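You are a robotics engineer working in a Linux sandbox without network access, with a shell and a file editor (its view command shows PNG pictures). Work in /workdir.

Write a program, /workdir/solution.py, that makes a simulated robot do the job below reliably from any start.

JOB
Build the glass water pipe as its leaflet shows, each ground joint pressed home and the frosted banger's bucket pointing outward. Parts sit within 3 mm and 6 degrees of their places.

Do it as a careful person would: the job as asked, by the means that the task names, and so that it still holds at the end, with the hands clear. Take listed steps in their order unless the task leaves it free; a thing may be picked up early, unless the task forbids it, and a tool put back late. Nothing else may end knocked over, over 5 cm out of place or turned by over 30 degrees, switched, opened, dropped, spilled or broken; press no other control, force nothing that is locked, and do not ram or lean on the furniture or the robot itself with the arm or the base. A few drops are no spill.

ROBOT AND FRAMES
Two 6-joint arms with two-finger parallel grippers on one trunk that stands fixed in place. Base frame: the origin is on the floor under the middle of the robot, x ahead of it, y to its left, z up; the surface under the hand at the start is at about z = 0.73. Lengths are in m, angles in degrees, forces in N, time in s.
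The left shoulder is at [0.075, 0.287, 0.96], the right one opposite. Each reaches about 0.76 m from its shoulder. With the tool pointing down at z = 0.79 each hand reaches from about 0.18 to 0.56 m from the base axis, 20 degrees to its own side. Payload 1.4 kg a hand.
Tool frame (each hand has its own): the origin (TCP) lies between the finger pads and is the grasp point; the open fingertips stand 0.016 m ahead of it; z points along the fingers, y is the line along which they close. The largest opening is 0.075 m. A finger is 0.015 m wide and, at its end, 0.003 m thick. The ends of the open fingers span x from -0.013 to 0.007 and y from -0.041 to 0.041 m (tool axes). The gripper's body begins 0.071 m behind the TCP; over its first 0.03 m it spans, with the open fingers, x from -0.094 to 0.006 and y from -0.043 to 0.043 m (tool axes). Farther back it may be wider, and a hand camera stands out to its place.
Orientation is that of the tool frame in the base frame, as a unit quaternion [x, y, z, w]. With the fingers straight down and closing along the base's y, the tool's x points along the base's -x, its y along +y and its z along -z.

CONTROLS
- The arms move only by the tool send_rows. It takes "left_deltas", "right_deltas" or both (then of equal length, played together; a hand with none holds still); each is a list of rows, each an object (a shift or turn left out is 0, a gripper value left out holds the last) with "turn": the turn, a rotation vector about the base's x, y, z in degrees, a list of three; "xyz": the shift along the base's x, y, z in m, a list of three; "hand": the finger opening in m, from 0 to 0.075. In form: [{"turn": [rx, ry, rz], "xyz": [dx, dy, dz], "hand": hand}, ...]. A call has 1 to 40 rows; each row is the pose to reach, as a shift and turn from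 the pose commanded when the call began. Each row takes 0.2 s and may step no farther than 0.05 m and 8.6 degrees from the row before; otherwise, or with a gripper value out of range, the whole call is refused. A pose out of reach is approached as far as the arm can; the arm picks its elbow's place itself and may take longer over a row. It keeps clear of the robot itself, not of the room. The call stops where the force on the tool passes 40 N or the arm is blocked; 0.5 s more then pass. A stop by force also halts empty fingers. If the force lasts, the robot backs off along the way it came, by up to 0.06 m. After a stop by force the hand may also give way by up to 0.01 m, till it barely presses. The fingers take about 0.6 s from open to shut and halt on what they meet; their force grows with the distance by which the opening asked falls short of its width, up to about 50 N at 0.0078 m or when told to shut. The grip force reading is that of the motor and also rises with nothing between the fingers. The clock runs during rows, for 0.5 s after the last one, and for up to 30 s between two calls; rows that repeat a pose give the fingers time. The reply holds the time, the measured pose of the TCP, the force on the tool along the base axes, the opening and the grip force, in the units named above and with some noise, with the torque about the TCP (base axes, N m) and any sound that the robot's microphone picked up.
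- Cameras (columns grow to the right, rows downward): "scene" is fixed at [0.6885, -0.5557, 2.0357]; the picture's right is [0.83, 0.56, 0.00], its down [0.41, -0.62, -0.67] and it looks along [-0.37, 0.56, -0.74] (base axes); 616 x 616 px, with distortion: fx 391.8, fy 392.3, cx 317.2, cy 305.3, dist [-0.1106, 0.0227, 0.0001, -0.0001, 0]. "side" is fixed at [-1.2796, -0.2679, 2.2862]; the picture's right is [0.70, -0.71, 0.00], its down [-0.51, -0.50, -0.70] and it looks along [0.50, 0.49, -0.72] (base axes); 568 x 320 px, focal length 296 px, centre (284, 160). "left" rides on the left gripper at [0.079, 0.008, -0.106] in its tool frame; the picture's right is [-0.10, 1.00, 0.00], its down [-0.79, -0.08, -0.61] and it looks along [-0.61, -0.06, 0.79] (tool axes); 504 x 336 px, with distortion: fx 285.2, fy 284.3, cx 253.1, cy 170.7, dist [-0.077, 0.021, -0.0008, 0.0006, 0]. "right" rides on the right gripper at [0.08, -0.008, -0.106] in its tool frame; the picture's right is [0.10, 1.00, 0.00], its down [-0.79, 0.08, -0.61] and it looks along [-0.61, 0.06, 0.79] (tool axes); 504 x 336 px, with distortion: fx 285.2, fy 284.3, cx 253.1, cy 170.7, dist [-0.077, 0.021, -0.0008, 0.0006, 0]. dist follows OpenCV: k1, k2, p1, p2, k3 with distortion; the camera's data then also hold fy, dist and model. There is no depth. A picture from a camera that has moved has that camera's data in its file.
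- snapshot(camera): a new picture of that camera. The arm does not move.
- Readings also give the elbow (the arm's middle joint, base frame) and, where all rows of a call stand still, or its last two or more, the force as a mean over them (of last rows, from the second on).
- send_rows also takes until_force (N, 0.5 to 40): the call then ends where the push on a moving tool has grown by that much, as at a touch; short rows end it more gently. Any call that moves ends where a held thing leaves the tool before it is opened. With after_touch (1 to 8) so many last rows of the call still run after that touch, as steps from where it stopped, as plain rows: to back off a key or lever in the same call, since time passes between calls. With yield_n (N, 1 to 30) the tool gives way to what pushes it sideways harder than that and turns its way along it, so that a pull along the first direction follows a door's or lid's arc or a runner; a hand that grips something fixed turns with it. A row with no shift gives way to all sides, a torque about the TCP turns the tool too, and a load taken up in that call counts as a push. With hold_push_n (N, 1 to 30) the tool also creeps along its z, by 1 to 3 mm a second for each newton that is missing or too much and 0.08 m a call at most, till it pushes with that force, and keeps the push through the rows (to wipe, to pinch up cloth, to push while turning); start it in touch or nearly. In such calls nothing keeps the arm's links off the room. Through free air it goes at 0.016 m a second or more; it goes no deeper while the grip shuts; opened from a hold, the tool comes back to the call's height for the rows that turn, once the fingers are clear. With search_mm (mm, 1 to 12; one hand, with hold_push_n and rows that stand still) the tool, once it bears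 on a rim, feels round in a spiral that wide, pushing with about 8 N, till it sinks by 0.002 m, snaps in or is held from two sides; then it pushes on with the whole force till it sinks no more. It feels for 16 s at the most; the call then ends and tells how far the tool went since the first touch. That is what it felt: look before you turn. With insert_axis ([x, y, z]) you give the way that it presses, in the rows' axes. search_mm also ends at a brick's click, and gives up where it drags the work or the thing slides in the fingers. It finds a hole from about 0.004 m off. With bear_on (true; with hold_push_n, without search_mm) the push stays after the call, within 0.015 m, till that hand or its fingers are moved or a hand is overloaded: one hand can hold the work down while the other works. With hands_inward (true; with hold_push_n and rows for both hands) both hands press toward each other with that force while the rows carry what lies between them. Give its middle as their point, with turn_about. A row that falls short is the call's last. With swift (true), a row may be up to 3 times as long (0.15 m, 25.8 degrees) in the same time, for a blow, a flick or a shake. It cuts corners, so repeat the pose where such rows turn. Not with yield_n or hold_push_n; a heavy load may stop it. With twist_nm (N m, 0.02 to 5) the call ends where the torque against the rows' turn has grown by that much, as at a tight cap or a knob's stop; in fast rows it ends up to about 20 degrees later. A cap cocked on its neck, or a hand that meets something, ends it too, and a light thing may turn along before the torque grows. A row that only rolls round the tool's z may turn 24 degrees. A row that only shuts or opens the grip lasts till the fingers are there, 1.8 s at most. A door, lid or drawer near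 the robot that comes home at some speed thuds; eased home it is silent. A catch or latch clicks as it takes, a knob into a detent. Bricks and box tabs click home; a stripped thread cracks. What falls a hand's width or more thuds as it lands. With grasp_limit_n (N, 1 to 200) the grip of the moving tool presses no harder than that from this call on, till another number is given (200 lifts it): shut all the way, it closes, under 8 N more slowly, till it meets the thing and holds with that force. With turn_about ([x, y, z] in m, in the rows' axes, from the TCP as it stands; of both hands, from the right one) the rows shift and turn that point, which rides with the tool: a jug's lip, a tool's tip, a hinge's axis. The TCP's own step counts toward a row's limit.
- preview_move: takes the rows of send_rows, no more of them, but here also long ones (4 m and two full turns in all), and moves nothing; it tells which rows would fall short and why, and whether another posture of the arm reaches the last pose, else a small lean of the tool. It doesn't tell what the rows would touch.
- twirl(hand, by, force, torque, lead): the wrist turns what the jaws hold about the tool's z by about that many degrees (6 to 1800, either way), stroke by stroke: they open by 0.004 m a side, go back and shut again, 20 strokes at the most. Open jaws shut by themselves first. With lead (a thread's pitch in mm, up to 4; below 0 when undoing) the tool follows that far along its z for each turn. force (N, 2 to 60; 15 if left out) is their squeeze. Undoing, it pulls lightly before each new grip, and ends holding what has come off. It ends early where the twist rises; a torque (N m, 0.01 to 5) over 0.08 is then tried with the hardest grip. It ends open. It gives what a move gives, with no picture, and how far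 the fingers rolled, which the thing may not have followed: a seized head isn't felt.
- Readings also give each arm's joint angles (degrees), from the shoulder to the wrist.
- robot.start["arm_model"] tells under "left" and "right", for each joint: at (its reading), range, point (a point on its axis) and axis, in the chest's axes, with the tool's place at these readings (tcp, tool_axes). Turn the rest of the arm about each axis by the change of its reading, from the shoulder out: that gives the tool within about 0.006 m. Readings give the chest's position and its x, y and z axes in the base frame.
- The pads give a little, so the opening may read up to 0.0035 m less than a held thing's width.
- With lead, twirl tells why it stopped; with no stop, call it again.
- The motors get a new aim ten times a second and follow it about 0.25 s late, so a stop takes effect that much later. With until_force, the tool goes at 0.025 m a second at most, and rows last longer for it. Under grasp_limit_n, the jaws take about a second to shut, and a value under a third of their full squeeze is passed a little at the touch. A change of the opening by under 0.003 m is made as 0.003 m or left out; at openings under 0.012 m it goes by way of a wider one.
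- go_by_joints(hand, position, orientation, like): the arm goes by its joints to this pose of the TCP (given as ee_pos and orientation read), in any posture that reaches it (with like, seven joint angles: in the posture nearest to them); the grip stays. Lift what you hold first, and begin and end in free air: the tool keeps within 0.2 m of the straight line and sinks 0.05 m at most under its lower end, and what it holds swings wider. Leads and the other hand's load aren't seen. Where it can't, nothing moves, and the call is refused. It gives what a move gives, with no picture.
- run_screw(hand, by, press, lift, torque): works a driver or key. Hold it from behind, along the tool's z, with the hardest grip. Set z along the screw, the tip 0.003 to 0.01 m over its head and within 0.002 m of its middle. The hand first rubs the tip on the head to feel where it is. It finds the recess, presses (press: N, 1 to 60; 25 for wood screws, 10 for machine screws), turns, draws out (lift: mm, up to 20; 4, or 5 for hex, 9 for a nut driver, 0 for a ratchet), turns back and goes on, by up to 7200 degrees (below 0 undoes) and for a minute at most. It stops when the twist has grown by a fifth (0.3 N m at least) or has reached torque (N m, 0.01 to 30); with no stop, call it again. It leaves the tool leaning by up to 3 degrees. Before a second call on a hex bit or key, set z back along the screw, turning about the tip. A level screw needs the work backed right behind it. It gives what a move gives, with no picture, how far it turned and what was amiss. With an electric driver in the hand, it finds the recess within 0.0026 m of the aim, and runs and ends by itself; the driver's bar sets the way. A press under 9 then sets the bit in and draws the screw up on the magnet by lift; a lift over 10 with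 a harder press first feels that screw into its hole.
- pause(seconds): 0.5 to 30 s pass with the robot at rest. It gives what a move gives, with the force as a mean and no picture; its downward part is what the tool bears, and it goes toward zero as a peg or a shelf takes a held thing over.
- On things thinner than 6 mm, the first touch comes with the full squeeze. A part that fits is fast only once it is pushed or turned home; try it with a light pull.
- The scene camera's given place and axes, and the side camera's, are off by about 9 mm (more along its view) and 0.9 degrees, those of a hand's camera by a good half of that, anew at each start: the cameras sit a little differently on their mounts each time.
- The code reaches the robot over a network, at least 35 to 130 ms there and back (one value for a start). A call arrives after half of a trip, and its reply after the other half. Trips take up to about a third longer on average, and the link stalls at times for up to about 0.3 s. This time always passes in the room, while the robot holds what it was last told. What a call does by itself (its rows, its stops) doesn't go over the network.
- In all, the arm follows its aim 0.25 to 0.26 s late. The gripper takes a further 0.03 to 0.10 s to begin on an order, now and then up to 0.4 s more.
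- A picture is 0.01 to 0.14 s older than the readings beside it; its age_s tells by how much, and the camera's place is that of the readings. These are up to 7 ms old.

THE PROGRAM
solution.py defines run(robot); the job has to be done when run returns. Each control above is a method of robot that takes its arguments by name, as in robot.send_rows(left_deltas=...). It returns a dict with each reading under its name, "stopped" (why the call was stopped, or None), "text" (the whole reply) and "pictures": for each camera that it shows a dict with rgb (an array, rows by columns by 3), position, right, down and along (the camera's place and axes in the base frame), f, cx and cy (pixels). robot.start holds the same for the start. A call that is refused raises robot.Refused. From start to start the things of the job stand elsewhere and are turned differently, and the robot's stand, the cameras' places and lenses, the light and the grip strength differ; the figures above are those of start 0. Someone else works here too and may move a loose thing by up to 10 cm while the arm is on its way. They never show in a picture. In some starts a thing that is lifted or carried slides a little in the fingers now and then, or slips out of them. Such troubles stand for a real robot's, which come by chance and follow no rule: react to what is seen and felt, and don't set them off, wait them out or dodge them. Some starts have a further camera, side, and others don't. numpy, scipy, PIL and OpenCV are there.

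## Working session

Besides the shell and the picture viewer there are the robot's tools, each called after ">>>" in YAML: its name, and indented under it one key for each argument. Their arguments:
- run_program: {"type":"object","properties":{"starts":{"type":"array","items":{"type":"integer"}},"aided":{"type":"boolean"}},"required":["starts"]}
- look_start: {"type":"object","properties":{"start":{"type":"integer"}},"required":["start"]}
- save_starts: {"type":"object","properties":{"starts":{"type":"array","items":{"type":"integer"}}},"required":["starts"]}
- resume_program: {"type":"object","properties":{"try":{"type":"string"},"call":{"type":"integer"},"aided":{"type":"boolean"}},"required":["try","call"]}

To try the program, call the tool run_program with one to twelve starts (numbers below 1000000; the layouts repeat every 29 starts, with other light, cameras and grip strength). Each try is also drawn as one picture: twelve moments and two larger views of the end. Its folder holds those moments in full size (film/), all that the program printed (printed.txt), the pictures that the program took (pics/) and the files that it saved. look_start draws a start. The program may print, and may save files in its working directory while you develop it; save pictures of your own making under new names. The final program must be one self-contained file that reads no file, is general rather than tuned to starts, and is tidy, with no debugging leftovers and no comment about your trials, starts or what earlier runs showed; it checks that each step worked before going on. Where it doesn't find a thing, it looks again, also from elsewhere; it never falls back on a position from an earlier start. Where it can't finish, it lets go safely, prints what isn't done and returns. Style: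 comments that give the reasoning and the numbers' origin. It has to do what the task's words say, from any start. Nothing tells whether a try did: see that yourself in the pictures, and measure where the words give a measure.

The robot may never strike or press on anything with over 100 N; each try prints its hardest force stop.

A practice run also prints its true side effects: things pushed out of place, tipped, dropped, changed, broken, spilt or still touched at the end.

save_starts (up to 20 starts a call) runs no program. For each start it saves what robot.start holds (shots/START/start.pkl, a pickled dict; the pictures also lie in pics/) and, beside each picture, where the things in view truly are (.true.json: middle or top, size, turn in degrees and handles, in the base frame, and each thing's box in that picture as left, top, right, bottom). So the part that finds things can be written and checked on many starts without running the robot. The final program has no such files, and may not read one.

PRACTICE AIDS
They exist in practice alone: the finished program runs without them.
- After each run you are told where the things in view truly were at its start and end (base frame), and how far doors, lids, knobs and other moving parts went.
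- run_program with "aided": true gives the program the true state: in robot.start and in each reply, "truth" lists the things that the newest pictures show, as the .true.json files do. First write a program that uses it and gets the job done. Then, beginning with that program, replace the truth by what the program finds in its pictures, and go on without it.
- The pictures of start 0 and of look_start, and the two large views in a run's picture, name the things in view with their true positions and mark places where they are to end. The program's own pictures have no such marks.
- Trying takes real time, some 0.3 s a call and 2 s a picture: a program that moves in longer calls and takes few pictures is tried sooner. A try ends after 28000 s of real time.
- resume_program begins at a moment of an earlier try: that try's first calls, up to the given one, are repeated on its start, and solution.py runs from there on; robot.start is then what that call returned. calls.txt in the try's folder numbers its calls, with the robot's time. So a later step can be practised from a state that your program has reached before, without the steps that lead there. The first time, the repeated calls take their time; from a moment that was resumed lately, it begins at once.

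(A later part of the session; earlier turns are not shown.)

View /tmp/a.png

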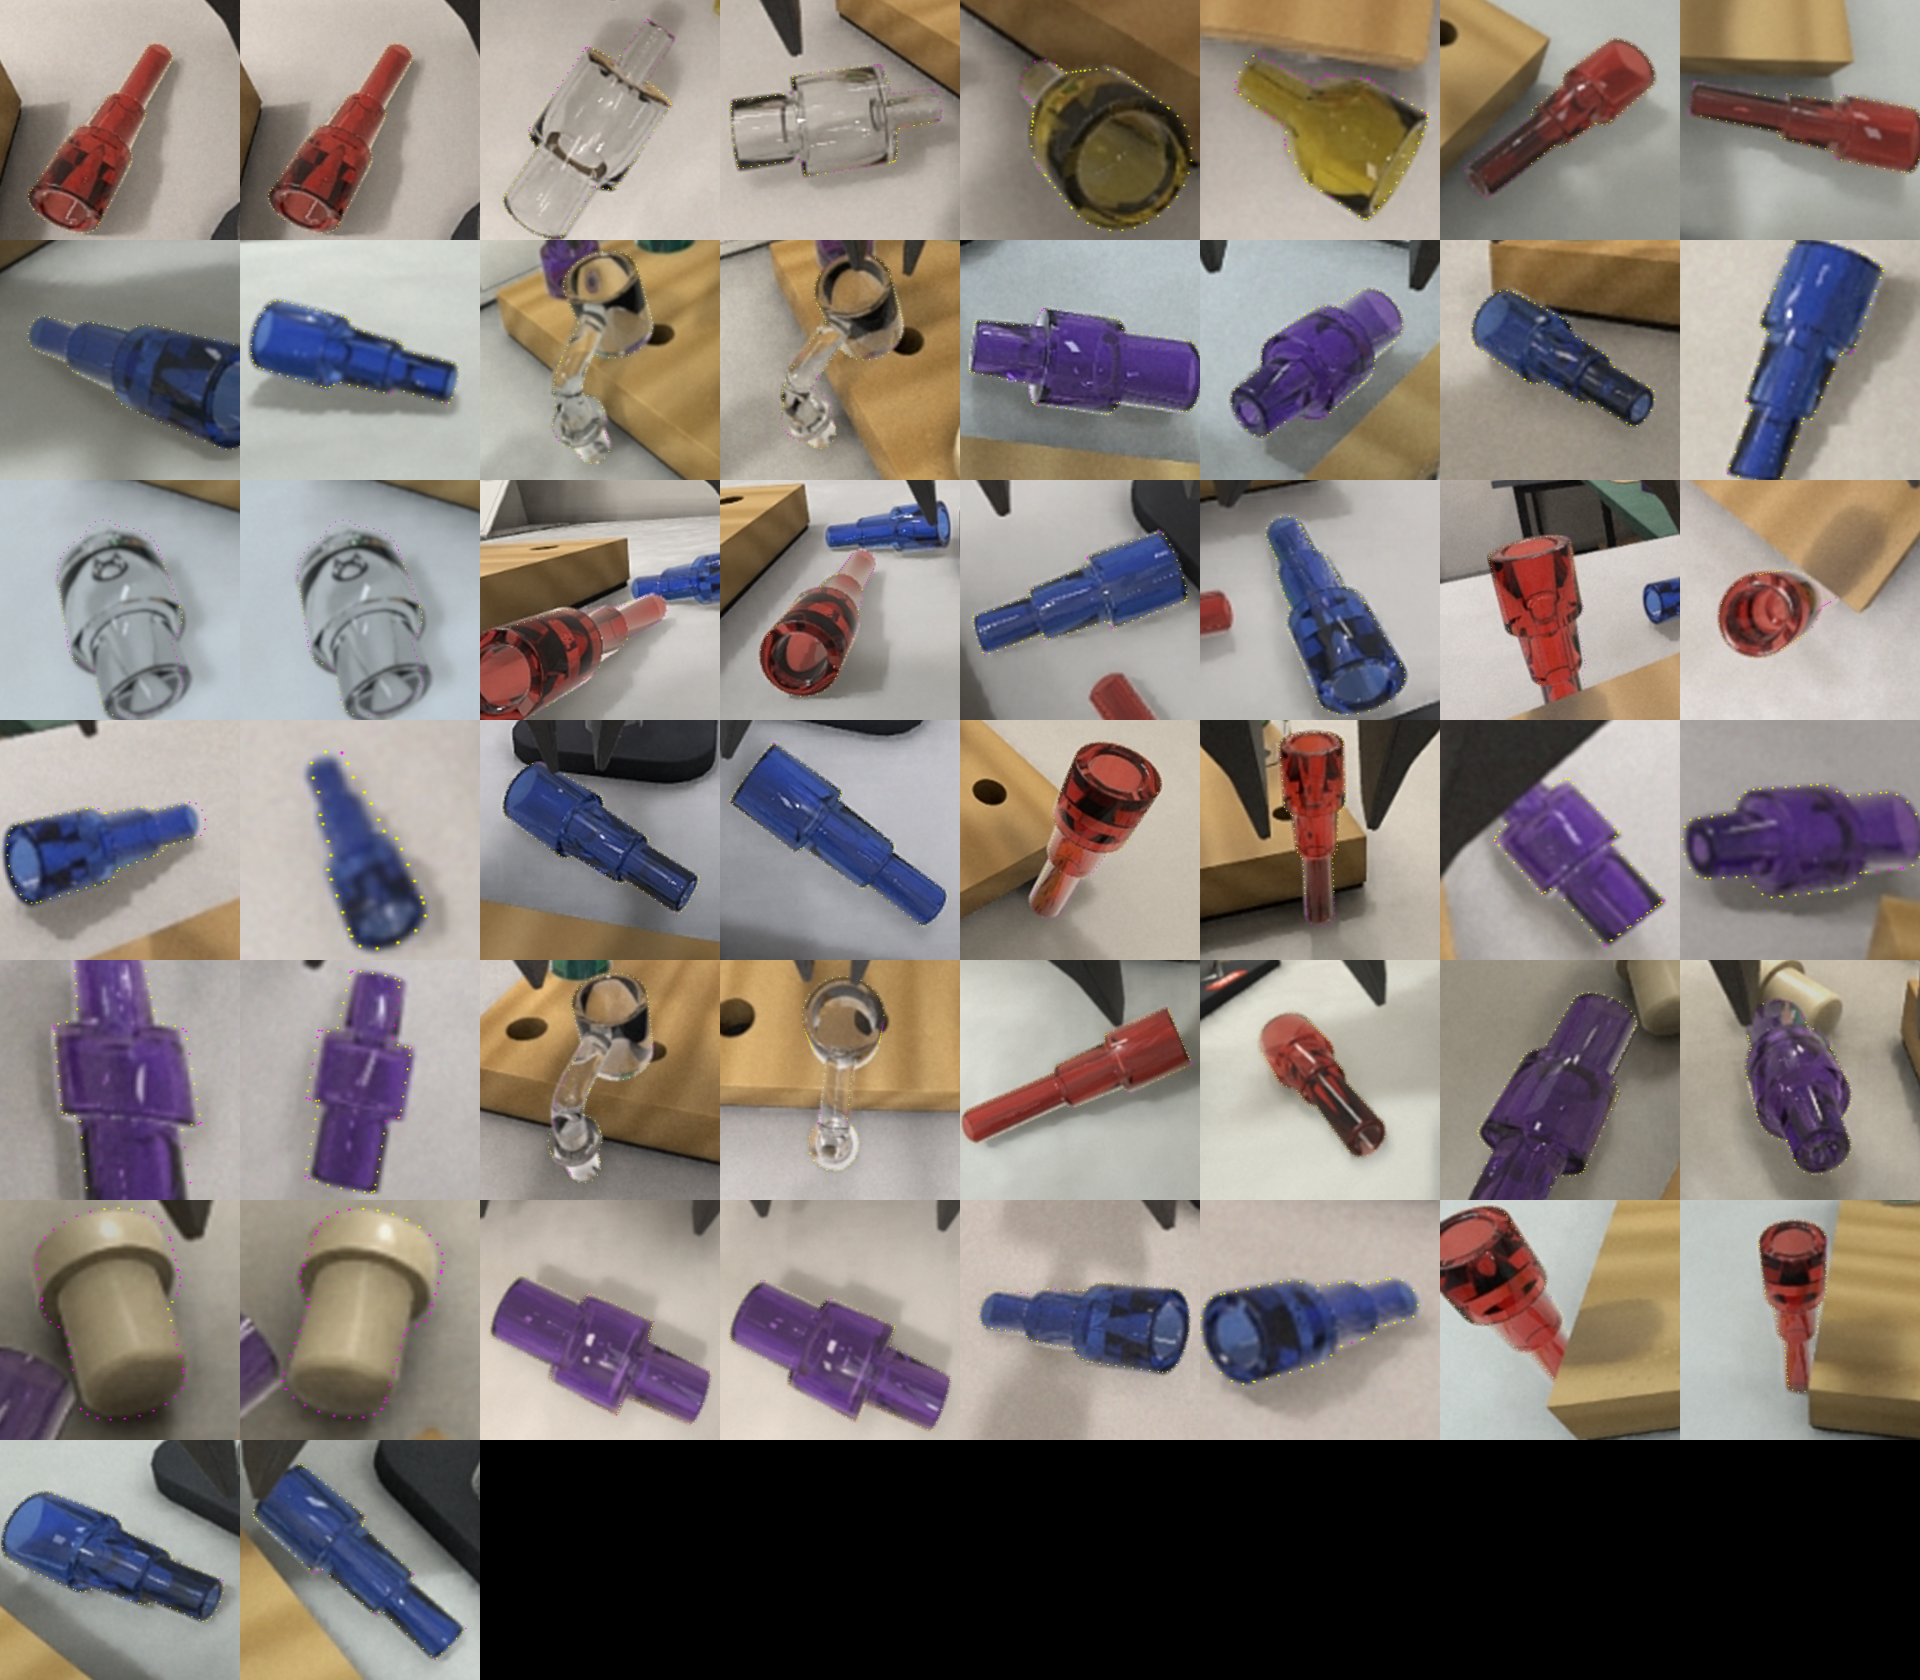

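```bash
cd /workdir && cat > calls.py <<'EOF'
from devload import *
R=load(sys.argv[1]);a,b=int(sys.argv[2]),int(sys.argv[3]);w=World()
for e in R['rec']:
    if a<=e['n']<=b and e['call']!='snapshot':
        k=e['args'];side='left' if 'left_deltas' in k else 'right';rows=k.get(side+'_deltas',[]);r=e['r']
        sd=1 if side=='left' else -1;aim=forward(sd,e['aim'][side])[0]
        q=np.array(r[side+'_joint angles'])
        print(e['n'],side[0],len(rows),'last',np.round(np.array(rows[-1]['xyz'])*1e3,1),np.round(rows[-1]['turn'],1),'from',np.round(aim[:3,3]*1e3),'got',np.round(np.array(r[side+'_ee_pos'])*1e3,1),'q',q,brief(r)[:200])
EOF
python3 calls.py 016_start17 26 60; python3 calls.py 016_start10 26 80; sed -n 1,100p runs/016_start10/log.txt
```

```text
26 l 1 last [-1.4  1.7 -0.4] [ 0.4  0.2 -0. ] from [313. 191. 789.] got [312.9 261.2 785. ] q [  9.2  19.7   0.  129.9  26.8  89.7  -4. ] 
27 l 1 last [-0.2  0.9 -0.7] [0.1 0.2 0.1] from [312. 193. 789.] got [312.5 262.5 784.5] q [  8.9  19.8   0.  130.   26.8  89.7  -4.1] 
28 l 2 last [0. 0. 0.] [0. 0. 0.] from [312. 194. 788.] got [312.4 262.6 784.6] q [  9.   19.8   0.  130.   26.8  89.8  -4. ] 
29 l 6 last [-0.7  0.3 52.7] [0. 0. 0.] from [312. 194. 788.] got [309.5 263.3 835.3] q [  9.   11.8   0.  125.9  39.3  89.8  -4.1] 
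31 l 12 last [  86.1 -167.1   53.1] [ -7.9  -9.  -30.2] from [311. 194. 841.] got [396.8  98.9 890.5] q [ 29.9  25.3   0.   93.2  47.7  84.4 -12.7] 
33 r 12 last [  86.5  252.4 -178.6] [ 22.3 -58.5  38.6] from [ 275. -277. 1039.] got [366.6 -81.9 859. ] q [ 29.2   7.    0.  154.3 -43.1  74.2  -5.7] 
36 l 6 last [-33.2 -59.8 -19.5] [ 7.8  0.9 -0.2] from [397.  27. 894.] got [364.7  38.2 871.5] q [41.7 32.9  0.  86.  52.  91.8 -2.6] 
37 l 2 last [8.1 8.8 0.6] [1.5 3.1 1.1] from [364. -33. 874.] got [372.9  45.7 871.3] q [40.  36.1  0.  81.  56.7 91.3 -3. ] 
38 l 1 last [-3.8  3.3  0.2] [-0.   1.2  0.1] from [372. -24. 875.] got [370.1  47.4 870.1] q [39.7 36.3  0.  81.  57.3 90.4 -3.1] 
41 l 1 last [-5.6  6.  -7.2] [-0.2  0.  -0. ] from [368. -21. 875.] got [361.9  55.8 861.8] q [39.5 35.1  0.  85.1 55.5 90.4 -3.3] 
42 l 2 last [-15.2  14.9  -6.8] [-0.7 -0.5 -0.1] from [363. -15. 868.] got [347.8  69.9 856.9] q [39.1 30.7  0.  93.3 51.1 90.  -3.6] 
43 l 5 last [-38.9  37.8 -19.4] [-0.1 -0.4 -0.1] from [347.  -0. 861.] got [308.7 107.3 837.3] q [ 38.5  21.1   0.  112.4  40.7  90.1  -4.7] 
46 l 14 last [-105.6  108.6  -51.4] [0.8 0.  0.2] from [309.  38. 842.] got [204.4 217.3 786.3] q [ 32.6   1.7   0.  152.5  20.8  90.  -10.4] 
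47 l 32 last [-228.   284.7 -112. ] [ 0.4 -1.2  0.1] from [203. 146. 790.] got [194.9 223.6 782.9] q [ 32.6   0.    0.  155.5  19.3  90.  -10.5] 
48 l 27 last [-125.9  284.5  -86.1] [ 0.3 -1.2  0.1] from [-25. 431. 678.] got [194.  224.8 782. ] q [ 32.3  -0.3   0.  156.1  18.8  90.  -10.7] 
51 l 5 last [-2.1  2.5  5.9] [0.5 0.5 0.1] from [-151.  715.  592.] got [194.  224.8 782. ] q [ 32.3  -0.3   0.  156.1  18.8  90.  -10.7] 
52 l 5 last [-1.   1.2  2.9] [0.2 0.3 0. ] from [-153.  718.  598.] got [194.  224.9 782. ] q [ 32.3  -0.3   0.  156.1  18.8  90.  -10.7] 
53 l 3 last [ 2.6 -3.1 -7.3] [-0.6 -0.6 -0.1] from [-154.  719.  601.] got [195.1 223.  781. ] q [ 3.260e+01  1.000e-01  0.000e+00  1.559e+02  1.830e+01  9.000e+01
 -1.050e+01] 
56 l 2 last [0. 0. 0.] [0. 0. 0.] from [-151.  716.  594.] got [199.4 223.  781.9] q [ 32.3   0.2   0.  155.5  18.2  90.4 -11. ] 
57 l 10 last [  18.9  -34.1 -110. ] [ 0.1  0.  -0. ] from [-151.  716.  594.] got [199.6 221.4 773.1] q [ 32.7   2.7   0.  156.2  14.7  90.5 -10.5] stopped in row 3 (left hand): the arm was blocked (arm near the robot's body); the commanded pose is now the measured one
60 l 26 last [ 93.9 107.  242.4] [ -8.9 -15.3  44.3] from [200. 221. 773.] got [ 295.7  327.6 1016.3] q [ -8.  -18.4   0.  112.1  63.6  86.6  -5.5] 
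26 l 1 last [-1.5 -0.7 -1.1] [-0.1  0.1 -0.1] from [423. 129. 789.] got [420.7 192.6 785.3] q [ 17.7  25.6   0.  122.7   6.5  93.3   2.4] 
27 l 1 last [-0.2 -0.8 -0.2] [-0.1  0.  -0.1] from [421. 128. 788.] got [420.3 191.6 785.3] q [ 17.9  25.6   0.  122.7   6.5  93.3   2.5] 
28 l 2 last [0. 0. 0.] [0. 0. 0.] from [421. 128. 788.] got [420.1 191.3 784.9] q [ 17.9  25.5   0.  123.    6.1  93.2   2.6] 
29 l 6 last [-3.2  1.7 53.1] [0. 0. 0.] from [421. 128. 788.] got [415.8 193.9 836. ] q [ 17.8  17.5   0.  119.9  17.6  93.2   2.5] 
31 l 10 last [  74.6 -109.5   53. ] [ -7.1  -9.  -16.3] from [418. 129. 841.] got [488.3  84.  892.7] q [25.7 26.2  0.  97.  20.8 86.2 -2.9] 
33 r 14 last [ 187.6  250.8 -165.7] [ 33.6 -54.4  60.3] from [ 286. -276. 1038.] got [478.1 -74.1 875.8] q [ 16.6  25.2   0.  117.3 -12.1  47.  -30.3] 
36 l 6 last [-19.  -55.  -15.7] [5.8 2.7 1. ] from [493.  20. 894.] got [472.7  29.7 877.3] q [34.3 33.1  0.  88.4 26.8 94.   2.7] 
37 l 1 last [5.6 2.2 0.4] [1.1 3.  1.2] from [474. -35. 878.] got [477.1  29.7 877.7] q [33.9 36.6  0.  81.4 33.7 93.8  3.8] 
38 l 1 last [ 5.1 -0.9  0.2] [-0.3  0.8  0.2] from [479. -33. 879.] got [482.9  29.9 878. ] q [33.4 38.1  0.  78.7 35.5 93.5  3.7] 
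41 l 1 last [ 1.  -3.5 -6.3] [-0.1  0.5 -0. ] from [484. -34. 879.] got [483.6  27.2 871.3] q [33.5 39.6  0.  77.5 35.9 93.4  4.3] 
42 l 1 last [ 1.5 -1.2  1.5] [-0.2 -0.1 -0.3] from [485. -37. 873.] got [484.   26.1 871.9] q [33.5 39.7  0.  77.3 35.8 93.   4. ] 
43 l 1 last [0.8 0.3 0.9] [ 0.  -0.1 -0.1] from [487. -39. 874.] got [486.5  25.4 873.7] q [33.4 39.9  0.  76.6 36.1 92.9  4. ] 
46 l 1 last [-2.7  1.9 -2.1] [ 0.5  0.7 -0.1] from [488. -38. 875.] got [483.4  25.6 872.3] q [33.5 40.   0.  76.4 36.9 92.7  3.8] 
47 l 1 last [-0.6  1.9 -1.4] [0.2 0.1 0.2] from [485. -36. 873.] got [483.3  27.7 869.9] q [33.3 40.   0.  77.  36.4 92.7  3.7] 
48 l 1 last [-2.8  1.3  0.4] [ 0.2 -0.   0.1] from [484. -35. 872.] got [481.3  28.7 867.8] q [33.5 39.9  0.  77.5 36.5 93.1  3.8] 
49 l 5 last [ 1.9 -1.6 -6.7] [-0. -0.  0.] from [482. -33. 872.] got [482.3  27.8 867.6] q [33.5 40.   0.  77.5 36.  93.1  3.8] 
50 l 5 last [ 1.8 -1.5 -6.5] [-0. -0.  0.] from [483. -35. 865.] got [483.3  27.6 867.3] q [33.4 40.1  0.  77.4 36.  93.1  3.8] 
51 l 5 last [ 1.6 -1.3 -6.2] [-0. -0.  0.] from [485. -36. 859.] got [483.7  26.9 866.8] q [33.5 40.3  0.  77.2 35.9 93.1  3.8] 
54 l 1 last [-2.2  1.8  8.4] [ 0.  0. -0.] from [487. -38. 853.] got [484.1  27.2 867.6] q [33.4 40.3  0.  77.1 35.9 93.1  3.8] 
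57 l 1 last [-7.9  4.7  5.2] [ 0.1  0.3 -0. ] from [485. -36. 861.] got [482.2  28.2 867.4] q [33.4 39.2  0.  79.1 34.4 93.   3.8] 
58 l 2 last [-13.2   9.3   2.3] [ 0.4  0.6 -0.1] from [477. -31. 866.] got [464.9  39.5 864.2] q [33.4 36.3  0.  84.3 33.8 93.   3.8] 
59 l 3 last [-19.1  14.5  -5.8] [-0.5 -0.3 -0.1] from [464. -22. 869.] got [443.4  54.2 858.6] q [33.2 31.4  0.  93.4 30.  92.6  3.7] 
62 l 4 last [-29.8  23.7 -24.6] [-1.6 -2.2  0.1] from [444.  -7. 863.] got [412.8  78.7 835. ] q [ 32.7  24.1   0.  111.6  16.2  92.2   3.4] 
63 l 12 last [-98.8  79.6 -39.7] [ 0.1 -0.6 -0.2] from [415.  16. 838.] got [313.4 159.5 796. ] q [ 29.5   7.1   0.  147.   -2.7  91.    0.6] 
64 l 28 last [-231.1  204.2 -106.4] [ 0.2 -0.8 -0.2] from [316.  96. 799.] got [294.4 172.1 789.5] q [ 2.920e+01  4.200e+00  0.000e+00  1.526e+02 -5.400e+00  9.100e+01
 -1.000e-01] 
67 l 5 last [-9.   9.2 -0.2] [2.6 2.5 0. ] from [ 85. 300. 692.] got [293.3 173.5 789.6] q [ 29.1   3.9   0.  153.   -5.5  90.9  -0.2] 
68 l 5 last [-5.1  5.3  0.3] [1.5 1.4 0. ] from [ 76. 309. 692.] got [293.2 173.5 789.5] q [ 29.1   3.9   0.  153.   -5.5  90.9  -0.2] 
69 l 3 last [ 11.2 -11.5  -0.2] [-3.2 -3.1 -0. ] from [ 71. 315. 692.] got [305.9 161.6 791.2] q [ 29.3   4.9   0.  154.  -12.3  89.9   0.3] 
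72 l 2 last [0. 0. 0.] [0. 0. 0.] from [ 82. 303. 692.] got [305.3 161.9 790.7] q [ 29.3   4.9   0.  154.1 -12.3  90.    0.2] 
73 l 2 last [ 9.5 -9.8 -6.9] [0.  0.2 0. ] from [ 82. 303. 692.] got [312.5 153.8 782.7] q [ 29.9   9.1   0.  152.1 -14.2  90.1   1.3] 
76 l 32 last [207.6  40.2 333.9] [-4.4 -4.  28.5] from [ 91. 293. 685.] got [540.4  26.8 984.2] q [29.7 58.1  0.  18.7 72.9 93.   9.9] 
77 r 13 last [-162.7 -298.4  149.9] [-14.6  25.9 -64.9] from [473. -25. 873.] got [ 314.2 -369.6 1020.8] q [-21.7 -20.9   0.  115.6  54.2  75.2 -18.2] 
78 l 2 last [0. 0. 0.] [0. 0. 0.] from [ 299.  334. 1019.] got [539.6  27.7 978.6] q [29.7 58.1  0.  19.8 72.7 93.  10. ] 
79 r 15 last [ 246.8  163.  -168.2] [-0.5  9.9  9.6] from [ 310. -323. 1023.] got [ 560.5 -204.7  857.2] q [ 9.7 44.6  0.  71.5 39.8 87.2  1.2] 
   0    0.0   survey 
   4    7.0     look l+r 0.2s
   4    7.0   find base True 0.2s 
   4    7.0   find left rack True 0.1s [-3.0 1.0 -0.2 0.4]
   4    7.0   find right rack True 0.1s [3.6 3.8 -0.2 0.5]
   8   12.6     look l+r 0.2s
  12   15.6     look l+r 0.2s
  12   15.6   find leaflet True 0.5s 
  12   15.6 ===== first diffuser on left rack
  12   15.6   plan 1.1s left seat merit 4.34 grip [-2.4 0.8 50.4] w 12 pick yaw -15 pitch 24 put yaw -30 pitch 24
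  12   15.6   take first diffuser
  14   20.2     look l 0.2s ag 0.80 err/left rack[0.7 -0.3 0.0] tilt true 0 est 0.2
  19   25.6     look l 0.2s ag 0.85 err/left rack[0.6 -0.3 0.1] tilt true 0 est 0.3
  22   27.5     look l 0.2s ag 0.85 err/left rack[0.6 -0.3 0.1] tilt true 0 est 0.3
  25   29.3     look l 0.2s ag 0.85 err/left rack[0.6 -0.3 0.1] tilt true 0 est 0.2
  28   32.8       play l 2 F [ 0.5 -0.2 -0. ] op 11.7 
  30   34.6     look l 0.2s ag 0.62 err[-2.5 7.0 0.6] tilt true 1 est 1.3 inhand [8.6 0.1 25.8]
  30   34.6     confirm first diffuser True 0.79
  32   37.7     look l 0.2s ag 0.79 err[-5.2 10.8 1.2 2.1] tilt true 11 est 8.6 inhand [6.0 0.0 29.3]
  33   41.5   enter first diffuser
  35   41.5     look l+r 0.3s ag 0.52 err[-5.0 12.3 2.4 2.1] tilt true 11 est 8.6 inhand [6.0 -0.0 29.7]
  35   41.5     confirm first diffuser True 0.52
  40   45.9     look l+r 0.3s ag 0.49 err/base[-4.8 1.8 3.0] tilt true 2 est 0.7 left [-8.0 8.3 35.6] pag 0.83 inhand [5.4 -0.1 29.9]
  40   45.9     confirm first diffuser True 0.49
  45   49.3     look l+r 0.3s ag 0.43 err/base[-5.5 2.7 3.1] tilt true 2 est 1.1 left [-4.1 3.1 31.6] pag 0.81 inhand [5.0 -0.1 30.0]
  45   49.3     confirm first diffuser False 0.43
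  49   54.3       play l 5 F [-0.7  0.4  0.4] op 11.7 
  50   55.9       play l 5 F [-3.2  2.1  2.9] op 11.7 
  51   57.5       play l 5 F [-3.8  2.2  5. ] op 11.7 
  53   57.5     look l+r 0.3s ag 0.40 err/base[-5.7 2.2 3.6] tilt true 1 est 0.2 left [-7.2 5.9 24.8] pag 0.79 inhand [5.3 -0.1 30.2]
  53   57.5     confirm first diffuser False 0.40
  56   59.2     look l+r 0.3s ag 0.40 err/base[-4.9 2.2 3.3] tilt true 1 est 0.4 left [-6.9 5.8 25.0] pag 0.78 inhand [5.1 -0.1 30.3]
  56   59.2     confirm first diffuser False 0.40
  61   63.2     look l+r 0.3s ag 0.12 err[-3.6 10.9 3.2] tilt true 1 est 1.3 inhand [5.1 -0.1 30.3]
  61   63.2     confirm first diffuser False 0.28
  66   69.8     look l+r 0.4s ag 0.56 err[-0.1 6.4 -1.9] tilt true 3 est 1.4 inhand [8.4 -0.7 24.2]
  66   69.8     confirm first diffuser True 0.74
  66   69.8   press_home first diffuser
  69   73.4   -> press_home False
  71   73.4     look l+r 0.3s ag 0.65 err[-3.6 9.0 1.3 2.0] tilt true 8 est 5.7 inhand [6.1 -0.4 29.5]
  71   73.4     confirm first diffuser True 0.65
  71   73.4   let_go left
  72   75.6       play l 2 F [ 0.8 -0.4  0.6] op 29.7 
  75   76.6     look l+r 0.3s ag 0.00 left [0.0 -0.0 0.0] pag 0.52
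  75   76.6     confirm first diffuser False 0.00
  75   76.6 PRINT first diffuser: it has not gone home
  75   76.6   recover first diffuser
  77   84.6 ===== reclaim catcher on right rack
  77   84.6   plan 2.1s right seat merit 4.76 grip [-0.0 0.0 65.0] w 22 pick yaw 9 pitch 15 put yaw 23 pitch 15
  77   84.6   take reclaim catcher
  78   87.8       play l 2 F [ 0.4 -0.5  0.4] op 29.7 
  80   91.6     look r 0.1s ag 0.92 err/right rack[-1.6 1.6 0.1] tilt true 0 est 0.1
  85   96.9     look r 0.1s ag 0.90 err/right rack[-2.4 2.4 0.1] tilt true 0 est 0.2
  88   99.9     look r 0.1s ag 0.01 err/right rack[-2.4 2.4 0.1] tilt true 0 est 0.2
  89  101.3       play r 3 F [-0.9 -2.   3.3] op 40.3 stopped in row 3 (right hand): the arm was blocked (hand on something outside); the commanded pose is now the measured one
  90  101.3     look r 0.1s ag 0.92 err/right rack[-3.4 1.4 0.1] tilt true 0 est 0.3
  93  106.1       play r 2 F [-1.8 -7.7 20.4] op 11.7 
  93  106.1   let_go right
  94  107.3       play r 2 F [-1.3 -6.1 18.4] op 40.3 
  95  108.8 PRINT reclaim catcher: the fingers did not close on it as planned
  95  108.8   recover reclaim catcher
  97  116.0 ===== long downstem on left rack
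  97  116.0   plan 1.6s left seat merit 4.94 grip [0.0 -0.0 79.0] w 23 pick yaw -10 pitch 14 put yaw -28 pitch 15
  97  116.0   take long downstem
  99  120.4     look l 0.1s ag 0.92 err/left rack[1.1 1.6 -0.1] tilt true 0 est 0.4
 102  123.2     look l 0.2s ag 0.94 err/left rack[1.1 1.5 -0.1] tilt true 0 est 0.4
 105  125.0     look l 0.1s ag 0.94 err/left rack[1.1 1.5 -0.1] tilt true 0 est 0.4
 108  126.8     look l 0.1s ag 0.94 err/left rack[1.0 1.5 -0.1] tilt true 0 est 0.4
 111  130.4       play l 2 F [ 1.  -0.2  0.1] op 22.2 
 113  131.9     look l 0.1s ag 0.82 err[0.0 10.3 0.8] tilt true 1 est 0.9 inhand [8.1 0.2 37.8]
 115  134.4     look l 0.2s ag 0.42 err/base[-2.3 0.7 0.2] tilt true 0 est 0.3 left [2.1 2.4 76.6] pag 0.77 inhand [7.8 0.1 38.0]
 115  134.4     confirm long downstem True 0.55
 116  138.5   enter long downstem
 118  138.5     look l+r 0.3s ag 0.52 err/base[-2.3 0.0 -0.7] tilt true 0 est 1.7 left [1.5 4.0 77.6] pag 0.67 inhand [8.7 0.4 36.8]
 118  138.5     confirm long downstem True 0.52
 118  138.5     confirm base True 0.67
 123  142.4     look l+r 0.3s ag 0.58 err/base[-1.4 -1.3 -0.6] tilt true 2 est 0.3 left [-1.2 -1.7 65.8] pag 0.68 inhand [9.0 0.5 36.8]
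 123  142.4     confirm long downstem True 0.58
 123  142.4     confirm base True 0.68
 128  146.2     look l+r 0.3s ag 0.58 err/base[-1.5 -0.5 -0.3] tilt true 2 est 0.2 left [-0.0 0.6 60.4] pag 0.69 inhand [8.7 0.5 37.0]
 128  146.2     confirm long downstem True 0.58
 128  146.2     confirm base True 0.69
 129  149.4       play l 6 F [ 2.2 -1.   0.5] op 22.0 
 130  150.8       play l 4 F [ 0.4 -0.5  0.8] op 22.0 
 131  152.2       play l 4 F [ 1.2 -0.5  0.2] op 22.0 
 133  152.2     look l+r 0.3s ag 0.61 err/base[-1.7 -0.5 0.5] tilt true 2 est 0.2 left [2.3 -0.4 46.7] pag 0.71 inhand [8.8 0.6 37.4]
 133  152.2     confirm long downstem True 0.61
 133  152.2   press_home long downstem
 134  156.1       play l 12 F [ 0.6 -0.1  1. ] op 22.0 
 135  157.8       play l 6 F [ 1.8 -1.5  4.8] op 22.0 
 136  159.4       play l 5 F [-1.2  0.2  6.5] op 22.0 
 137  161.0       play l 5 F [ 1.1 -0.9 11.2] op 22.0 
 138  162.6       play l 5 F [-0.4 -0.5 14.5] op 22.0 heard: snap
 139  163.8   -> press_home True
 141  163.8     look l+r 0.4s ag 0.56 err/base[-2.0 -0.2 0.3] tilt true 0 est 0.8 left [1.0 0.5 -0.5] pag 0.71 inhand [9.0 0.6 37.7]
 141  163.8     confirm long downstem True 0.56
 141  163.8   let_go left
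 142  166.0       play l 2 F [ 0.5 -0.6 -0.8] op 40.9 
 145  167.6     look l+r 0.3s ag 0.63 err/base[-1.6 -0.2 0.5] tilt true 0 est 0.2 left [0.0 0.0 -0.7] pag 0.69
 145  167.6     confirm long downstem True 0.63
```

```bash
cd /workdir && python3 calls.py 016_start17 1 25; python3 - <<'EOF'
import os;os.chdir('/workdir')
from devload import *
R=load('016_start17');print({k:v for k,v in R['start'].items() if 'pos' in k or 'joint' in k})
for e in R['rec'][:2]: print(e['r']['text'])
EOF
```

```text
1 l 5 last [-38.3  55.7 114.6] [  0.  -15.5   0.3] from [309. 124. 956.] got [ 271.4  179.5 1069.7] q [29.7 -6.5  0.  89.  84.2 97.2 28.6] 
2 r 5 last [-38.  -53.9 114.3] [ -0.2 -15.4  -0.2] from [ 309. -126.  957.] got [ 271.5 -176.7 1068.6] q [30.1 -6.2  0.  89.  84.  97.3 29.4] 
5 l 9 last [-16.2 241.3 -35.2] [-0.9  4.2  1.2] from [ 271.  180. 1071.] got [ 253.8  421.3 1036.6] q [-31.   -8.2   0.   98.3  80.6  84.1 -29.1] 
6 r 9 last [ -10.5 -237.2  -32.4] [ 1.7  2.1 -0.9] from [ 271. -180. 1071.] got [ 261.9 -417.  1039.2] q [-30.6  -8.2   0.   97.6  80.   82.2 -28.6] 
9 l 6 last [  14.8 -138.9    3.4] [ 1.  19.7  0.5] from [ 254.  421. 1036.] got [ 270.5  351.9 1035.8] q [-14.2  -2.4   0.   94.   87.4  86.4 -12.2] 
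10 r 6 last [ 15.1 140.1   0.7] [ 0.1 20.4  0.6] from [ 260. -417. 1039.] got [ 279.  -334.4 1035.2] q [-10.8  -1.1   0.   93.   87.4  85.   -9.6] 
13 l 8 last [  35.2  -17.4 -205.3] [ -1.6 -12.1 -15.2] from [ 269.  282. 1039.] got [306.1 336.3 832. ] q [-10.    3.7   0.  135.8  29.4  81.7 -22.7] 
15 l 7 last [-14.2 -70.8  -8.5] [ 8.1  2.1 -0.3] from [304. 265. 834.] got [289.9 265.5 820.7] q [ 11.4   4.3   0.  138.5  27.6  93.1  -3.6] 
16 l 2 last [16.4 -3.7  0.1] [-0.3  5.5  1.7] from [290. 194. 825.] got [306.2 260.7 821.4] q [ 11.   11.8   0.  129.6  34.   92.3  -2.4] 
17 l 1 last [3.1 4.7 3.3] [-1.6  1.7  0.5] from [307. 190. 825.] got [309.7 265.6 825.2] q [  8.8  13.    0.  127.1  36.6  90.6  -3.5] 
18 l 5 last [  1.4  -1.6 -47.8] [-0.9 -0.1 -0.7] from [310. 195. 829.] got [312.8 264.1 778.7] q [  8.6  20.8   0.  130.3  25.4  89.7  -4.5] 
20 l 1 last [-0.8 -1.3  6.5] [0.  0.1 0.2] from [311. 193. 781.] got [310.1 264.  781.3] q [  8.8  20.3   0.  130.3  26.4  89.7  -4.5] 
21 l 1 last [ 1.9 -1.8  3.1] [-0.1 -0.3  0.3] from [310. 192. 787.] got [310.4 262.2 784.7] q [  8.9  20.    0.  129.6  27.6  89.4  -3.9] 
23 l 1 last [ 1.3 -1.1 -0.9] [-0.1 -0.5 -0.3] from [312. 190. 790.] got [313.1 259.9 784.9] q [  9.2  19.9   0.  129.6  27.   89.4  -3.6] 
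24 l 1 last [-0.1  1.6 -0.5] [ 0.2  0.  -0.3] from [313. 189. 790.] got [314.2 261.  784.8] q [  9.1  19.9   0.  129.7  26.8  89.4  -4. ] 
{'left_ee_pos': [0.3089, 0.1241, 0.9563], 'left_joint angles': [30.9, 15.4, 0.0, 92.5, 72.1, 89.7, 30.7], 'right_ee_pos': [0.3086, -0.1259, 0.9566], 'right_joint angles': [30.6, 14.9, 0.0, 93.0, 71.9, 89.6, 30.5], 'chest position': [0.0, -0.0, 0.9598]}
clock: 3.3
left_ee_pos: [0.2714, 0.1795, 1.0697]
left_orientation: [0.002, 0.991, -0.002, 0.131]
left_contact_force: [0.1, -0.9, -0.3]
left_torque: [-0.02, -0.02, 0.01]
left_opening: 0.0749
left_finger_force: 0.0
left_joint angles: [29.7, -6.5, 0.0, 89.0, 84.2, 97.2, 28.6]
left_elbow: [0.051, 0.305, 1.2219]
right_ee_pos: [0.3086, -0.1259, 0.9566]
right_orientation: [-0.001, 1.0, 0.004, 0.0]
right_contact_force: [-0.4, -1.0, -0.8]
right_torque: [-0.01, 0.01, 0.01]
right_opening: 0.0749
right_finger_force: 0.0
right_joint angles: [30.6, 14.9, 0.0, 93.0, 71.9, 89.6, 30.5]
right_elbow: [0.136, -0.255, 1.215]
left joints allow a turn about the tool's z of: [160.0, -90.0]
chest position: [0.0, -0.0, 0.9598]
chest axes: [[1.0, 0.0, 0.0], [0.0, 1.0, 0.0], [0.0, 0.0, 1.0]]
head pan, tilt: [7.8, 61.6]
clock: 4.9
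left_ee_pos: [0.2714, 0.1795, 1.0697]
left_orientation: [0.002, 0.991, -0.002, 0.131]
left_contact_force: [0.9, -0.6, 0.8]
left_torque: [-0.03, -0.02, 0.01]
left_opening: 0.0749
left_finger_force: 0.0
left_joint angles: [29.7, -6.5, 0.0, 89.0, 84.2, 97.2, 28.6]
left_elbow: [0.051, 0.305, 1.2219]
right_ee_pos: [0.2715, -0.1767, 1.0686]
right_orientation: [0.001, 0.991, 0.003, 0.131]
right_contact_force: [0.3, 0.6, -0.1]
right_torque: [0.03, 0.02, 0.01]
right_opening: 0.0749
right_finger_force: 0.1
right_joint angles: [30.1, -6.2, 0.0, 89.0, 84.0, 97.3, 29.4]
right_elbow: [0.0531, -0.304, 1.2221]
right joints allow a turn about the tool's z of: [90.0, -160.0]
chest position: [0.0, -0.0, 0.9598]
chest axes: [[1.0, 0.0, 0.0], [0.0, 1.0, 0.0], [0.0, 0.0, 1.0]]
head pan, tilt: [7.8, 61.6]
```

```bash
cd /workdir && python3 - <<'EOF'
from devload import *
import collections,re
R=load('016_start17')
print(R['rec'][8]['r']['text']);print(R['rec'][8]['r'].keys())
C=collections.Counter()
for r in('016_start17','016_start2','016_start3','016_start10'):
    for e in load(r)['rec']:
        for l in e['r'].get('text','').split('\n'):
            C[re.sub(r'-?\d+\.?\d*','#',l)]+=1
for k,v in C.most_common(): print(v,k)
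EOF
```

```text
clock: 12.0
left_ee_pos: [0.2705, 0.3519, 1.0358]
left_orientation: [-0.017, 0.999, -0.029, 0.015]
left_contact_force: [-1.4, 0.0, -1.2]
left_torque: [-0.02, -0.03, -0.01]
left_opening: 0.0749
left_finger_force: 0.1
left_joint angles: [-14.2, -2.4, 0.0, 94.0, 87.4, 86.4, -12.2]
left_elbow: [0.0688, 0.3021, 1.2239]
left hand out of reach, approached as far as the arm can: row 3 (row 3: joint 4 at its end (1 is at the shoulder); short by 0.014 m and 2.0 degrees)
right_ee_pos: [0.2618, -0.4171, 1.0392]
right_orientation: [0.011, 0.993, 0.013, 0.114]
right_contact_force: [1.1, -0.9, 1.6]
right_torque: [-0.05, 0.03, 0.0]
right_opening: 0.0749
right_finger_force: 0.2
right_joint angles: [-30.6, -8.2, 0.0, 97.6, 80.0, 82.2, -28.6]
right_elbow: [0.045, -0.2909, 1.2209]
left joints allow a turn about the tool's z of: [60.0, -80.0]
chest position: [0.0, -0.0, 0.9598]
chest axes: [[1.0, 0.0, 0.0], [0.0, 1.0, 0.0], [0.0, 0.0, 1.0]]
head pan, tilt: [7.8, 61.6]
dict_keys(['stopped', 'text', 'clock', 'left_ee_pos', 'left_orientation', 'left_contact_force', 'left_torque', 'left_opening', 'left_finger_force', 'left_joint angles', 'left_elbow', 'left hand out of reach, approached as far as the arm can', 'right_ee_pos', 'right_orientation', 'right_contact_force', 'right_torque', 'right_opening', 'right_finger_force', 'right_joint angles', 'right_elbow', "left joints allow a turn about the tool's z of", 'chest position', 'chest axes', 'head pan, tilt', 'truth'])
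1398 clock: #
1398 left_ee_pos: [#, #, #]
1398 left_orientation: [#, #, #, #]
1398 left_contact_force: [#, #, #]
1398 left_torque: [#, #, #]
1398 left_opening: #
1398 left_finger_force: #
1398 left_joint angles: [#, #, #, #, #, #, #]
1398 left_elbow: [#, #, #]
1398 right_ee_pos: [#, #, #]
1398 right_orientation: [#, #, #, #]
1398 right_contact_force: [#, #, #]
1398 right_torque: [#, #, #]
1398 right_opening: #
1398 right_finger_force: #
1398 right_joint angles: [#, #, #, #, #, #, #]
1398 right_elbow: [#, #, #]
1398 chest position: [#, #, #]
1398 chest axes: [[#, #, #], [#, #, #], [#, #, #]]
938 taken
724 right joints allow a turn about the tool's z of: [#, #]
683 stops so far: #
674 left joints allow a turn about the tool's z of: [#, #]
461 head pan, tilt: [#, #]
454 stops so far: #, the hardest at # N
204 left_mean force: [#, #, #]
204 right_mean force: [#, #, #]
142 hardest press of base, trunk or arm so far: # N
67 left hand out of reach, approached as far as the arm can: row # (row #: joint # at its end (# is at the shoulder); short by # m and # degrees)
55 right hand out of reach, approached as far as the arm can: row # (row #: joint # at its end (# is at the shoulder); short by # m and # degrees)
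14 heard: snap
13 right hand out of reach, approached as far as the arm can: row # (row #: the arm would meet the robot's body; short by # m and # degrees)
11 left hand out of reach, approached as far as the arm can: row # (row #: the arm would meet the robot's body; short by # m and # degrees)
9 the right forearm leant on something, up to # N
4 right hand out of reach, approached as far as the arm can: row # (row #: the arm can't take that pose from this posture; short by # m and # degrees)
3 heard: thud
2 stopped in row # (right hand): the arm was blocked (forearm on something outside); the commanded pose is now the measured one
2 left hand out of reach, approached as far as the arm can: row # (row #: the arm can't take that pose from this posture; short by # m and # degrees)
2 stopped in row # (right hand): the arm was blocked (hand on something outside); the commanded pose is now the measured one
1 stopped in row # (left hand): the arm was blocked (arm near the robot's body); the commanded pose is now the measured one
1 left hand out of reach, approached as far as the arm can: row # (row #: the arm would meet the other arm; short by # m and # degrees)
1 stopped in row # (left hand): the force on the tool passed its limit at # N (the readings are from after the stop); the commanded pose is now the measured one
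1 stopped in row # (right hand): the force on the tool passed its limit at # N (the readings are from after the stop); the commanded pose is now the measured one
1 stopped in row # (right hand): the arm was blocked; the commanded pose is now the measured one
1 right hand out of reach, approached as far as the arm can: row # (row #: the arm would meet the other arm; short by # m and # degrees)
```

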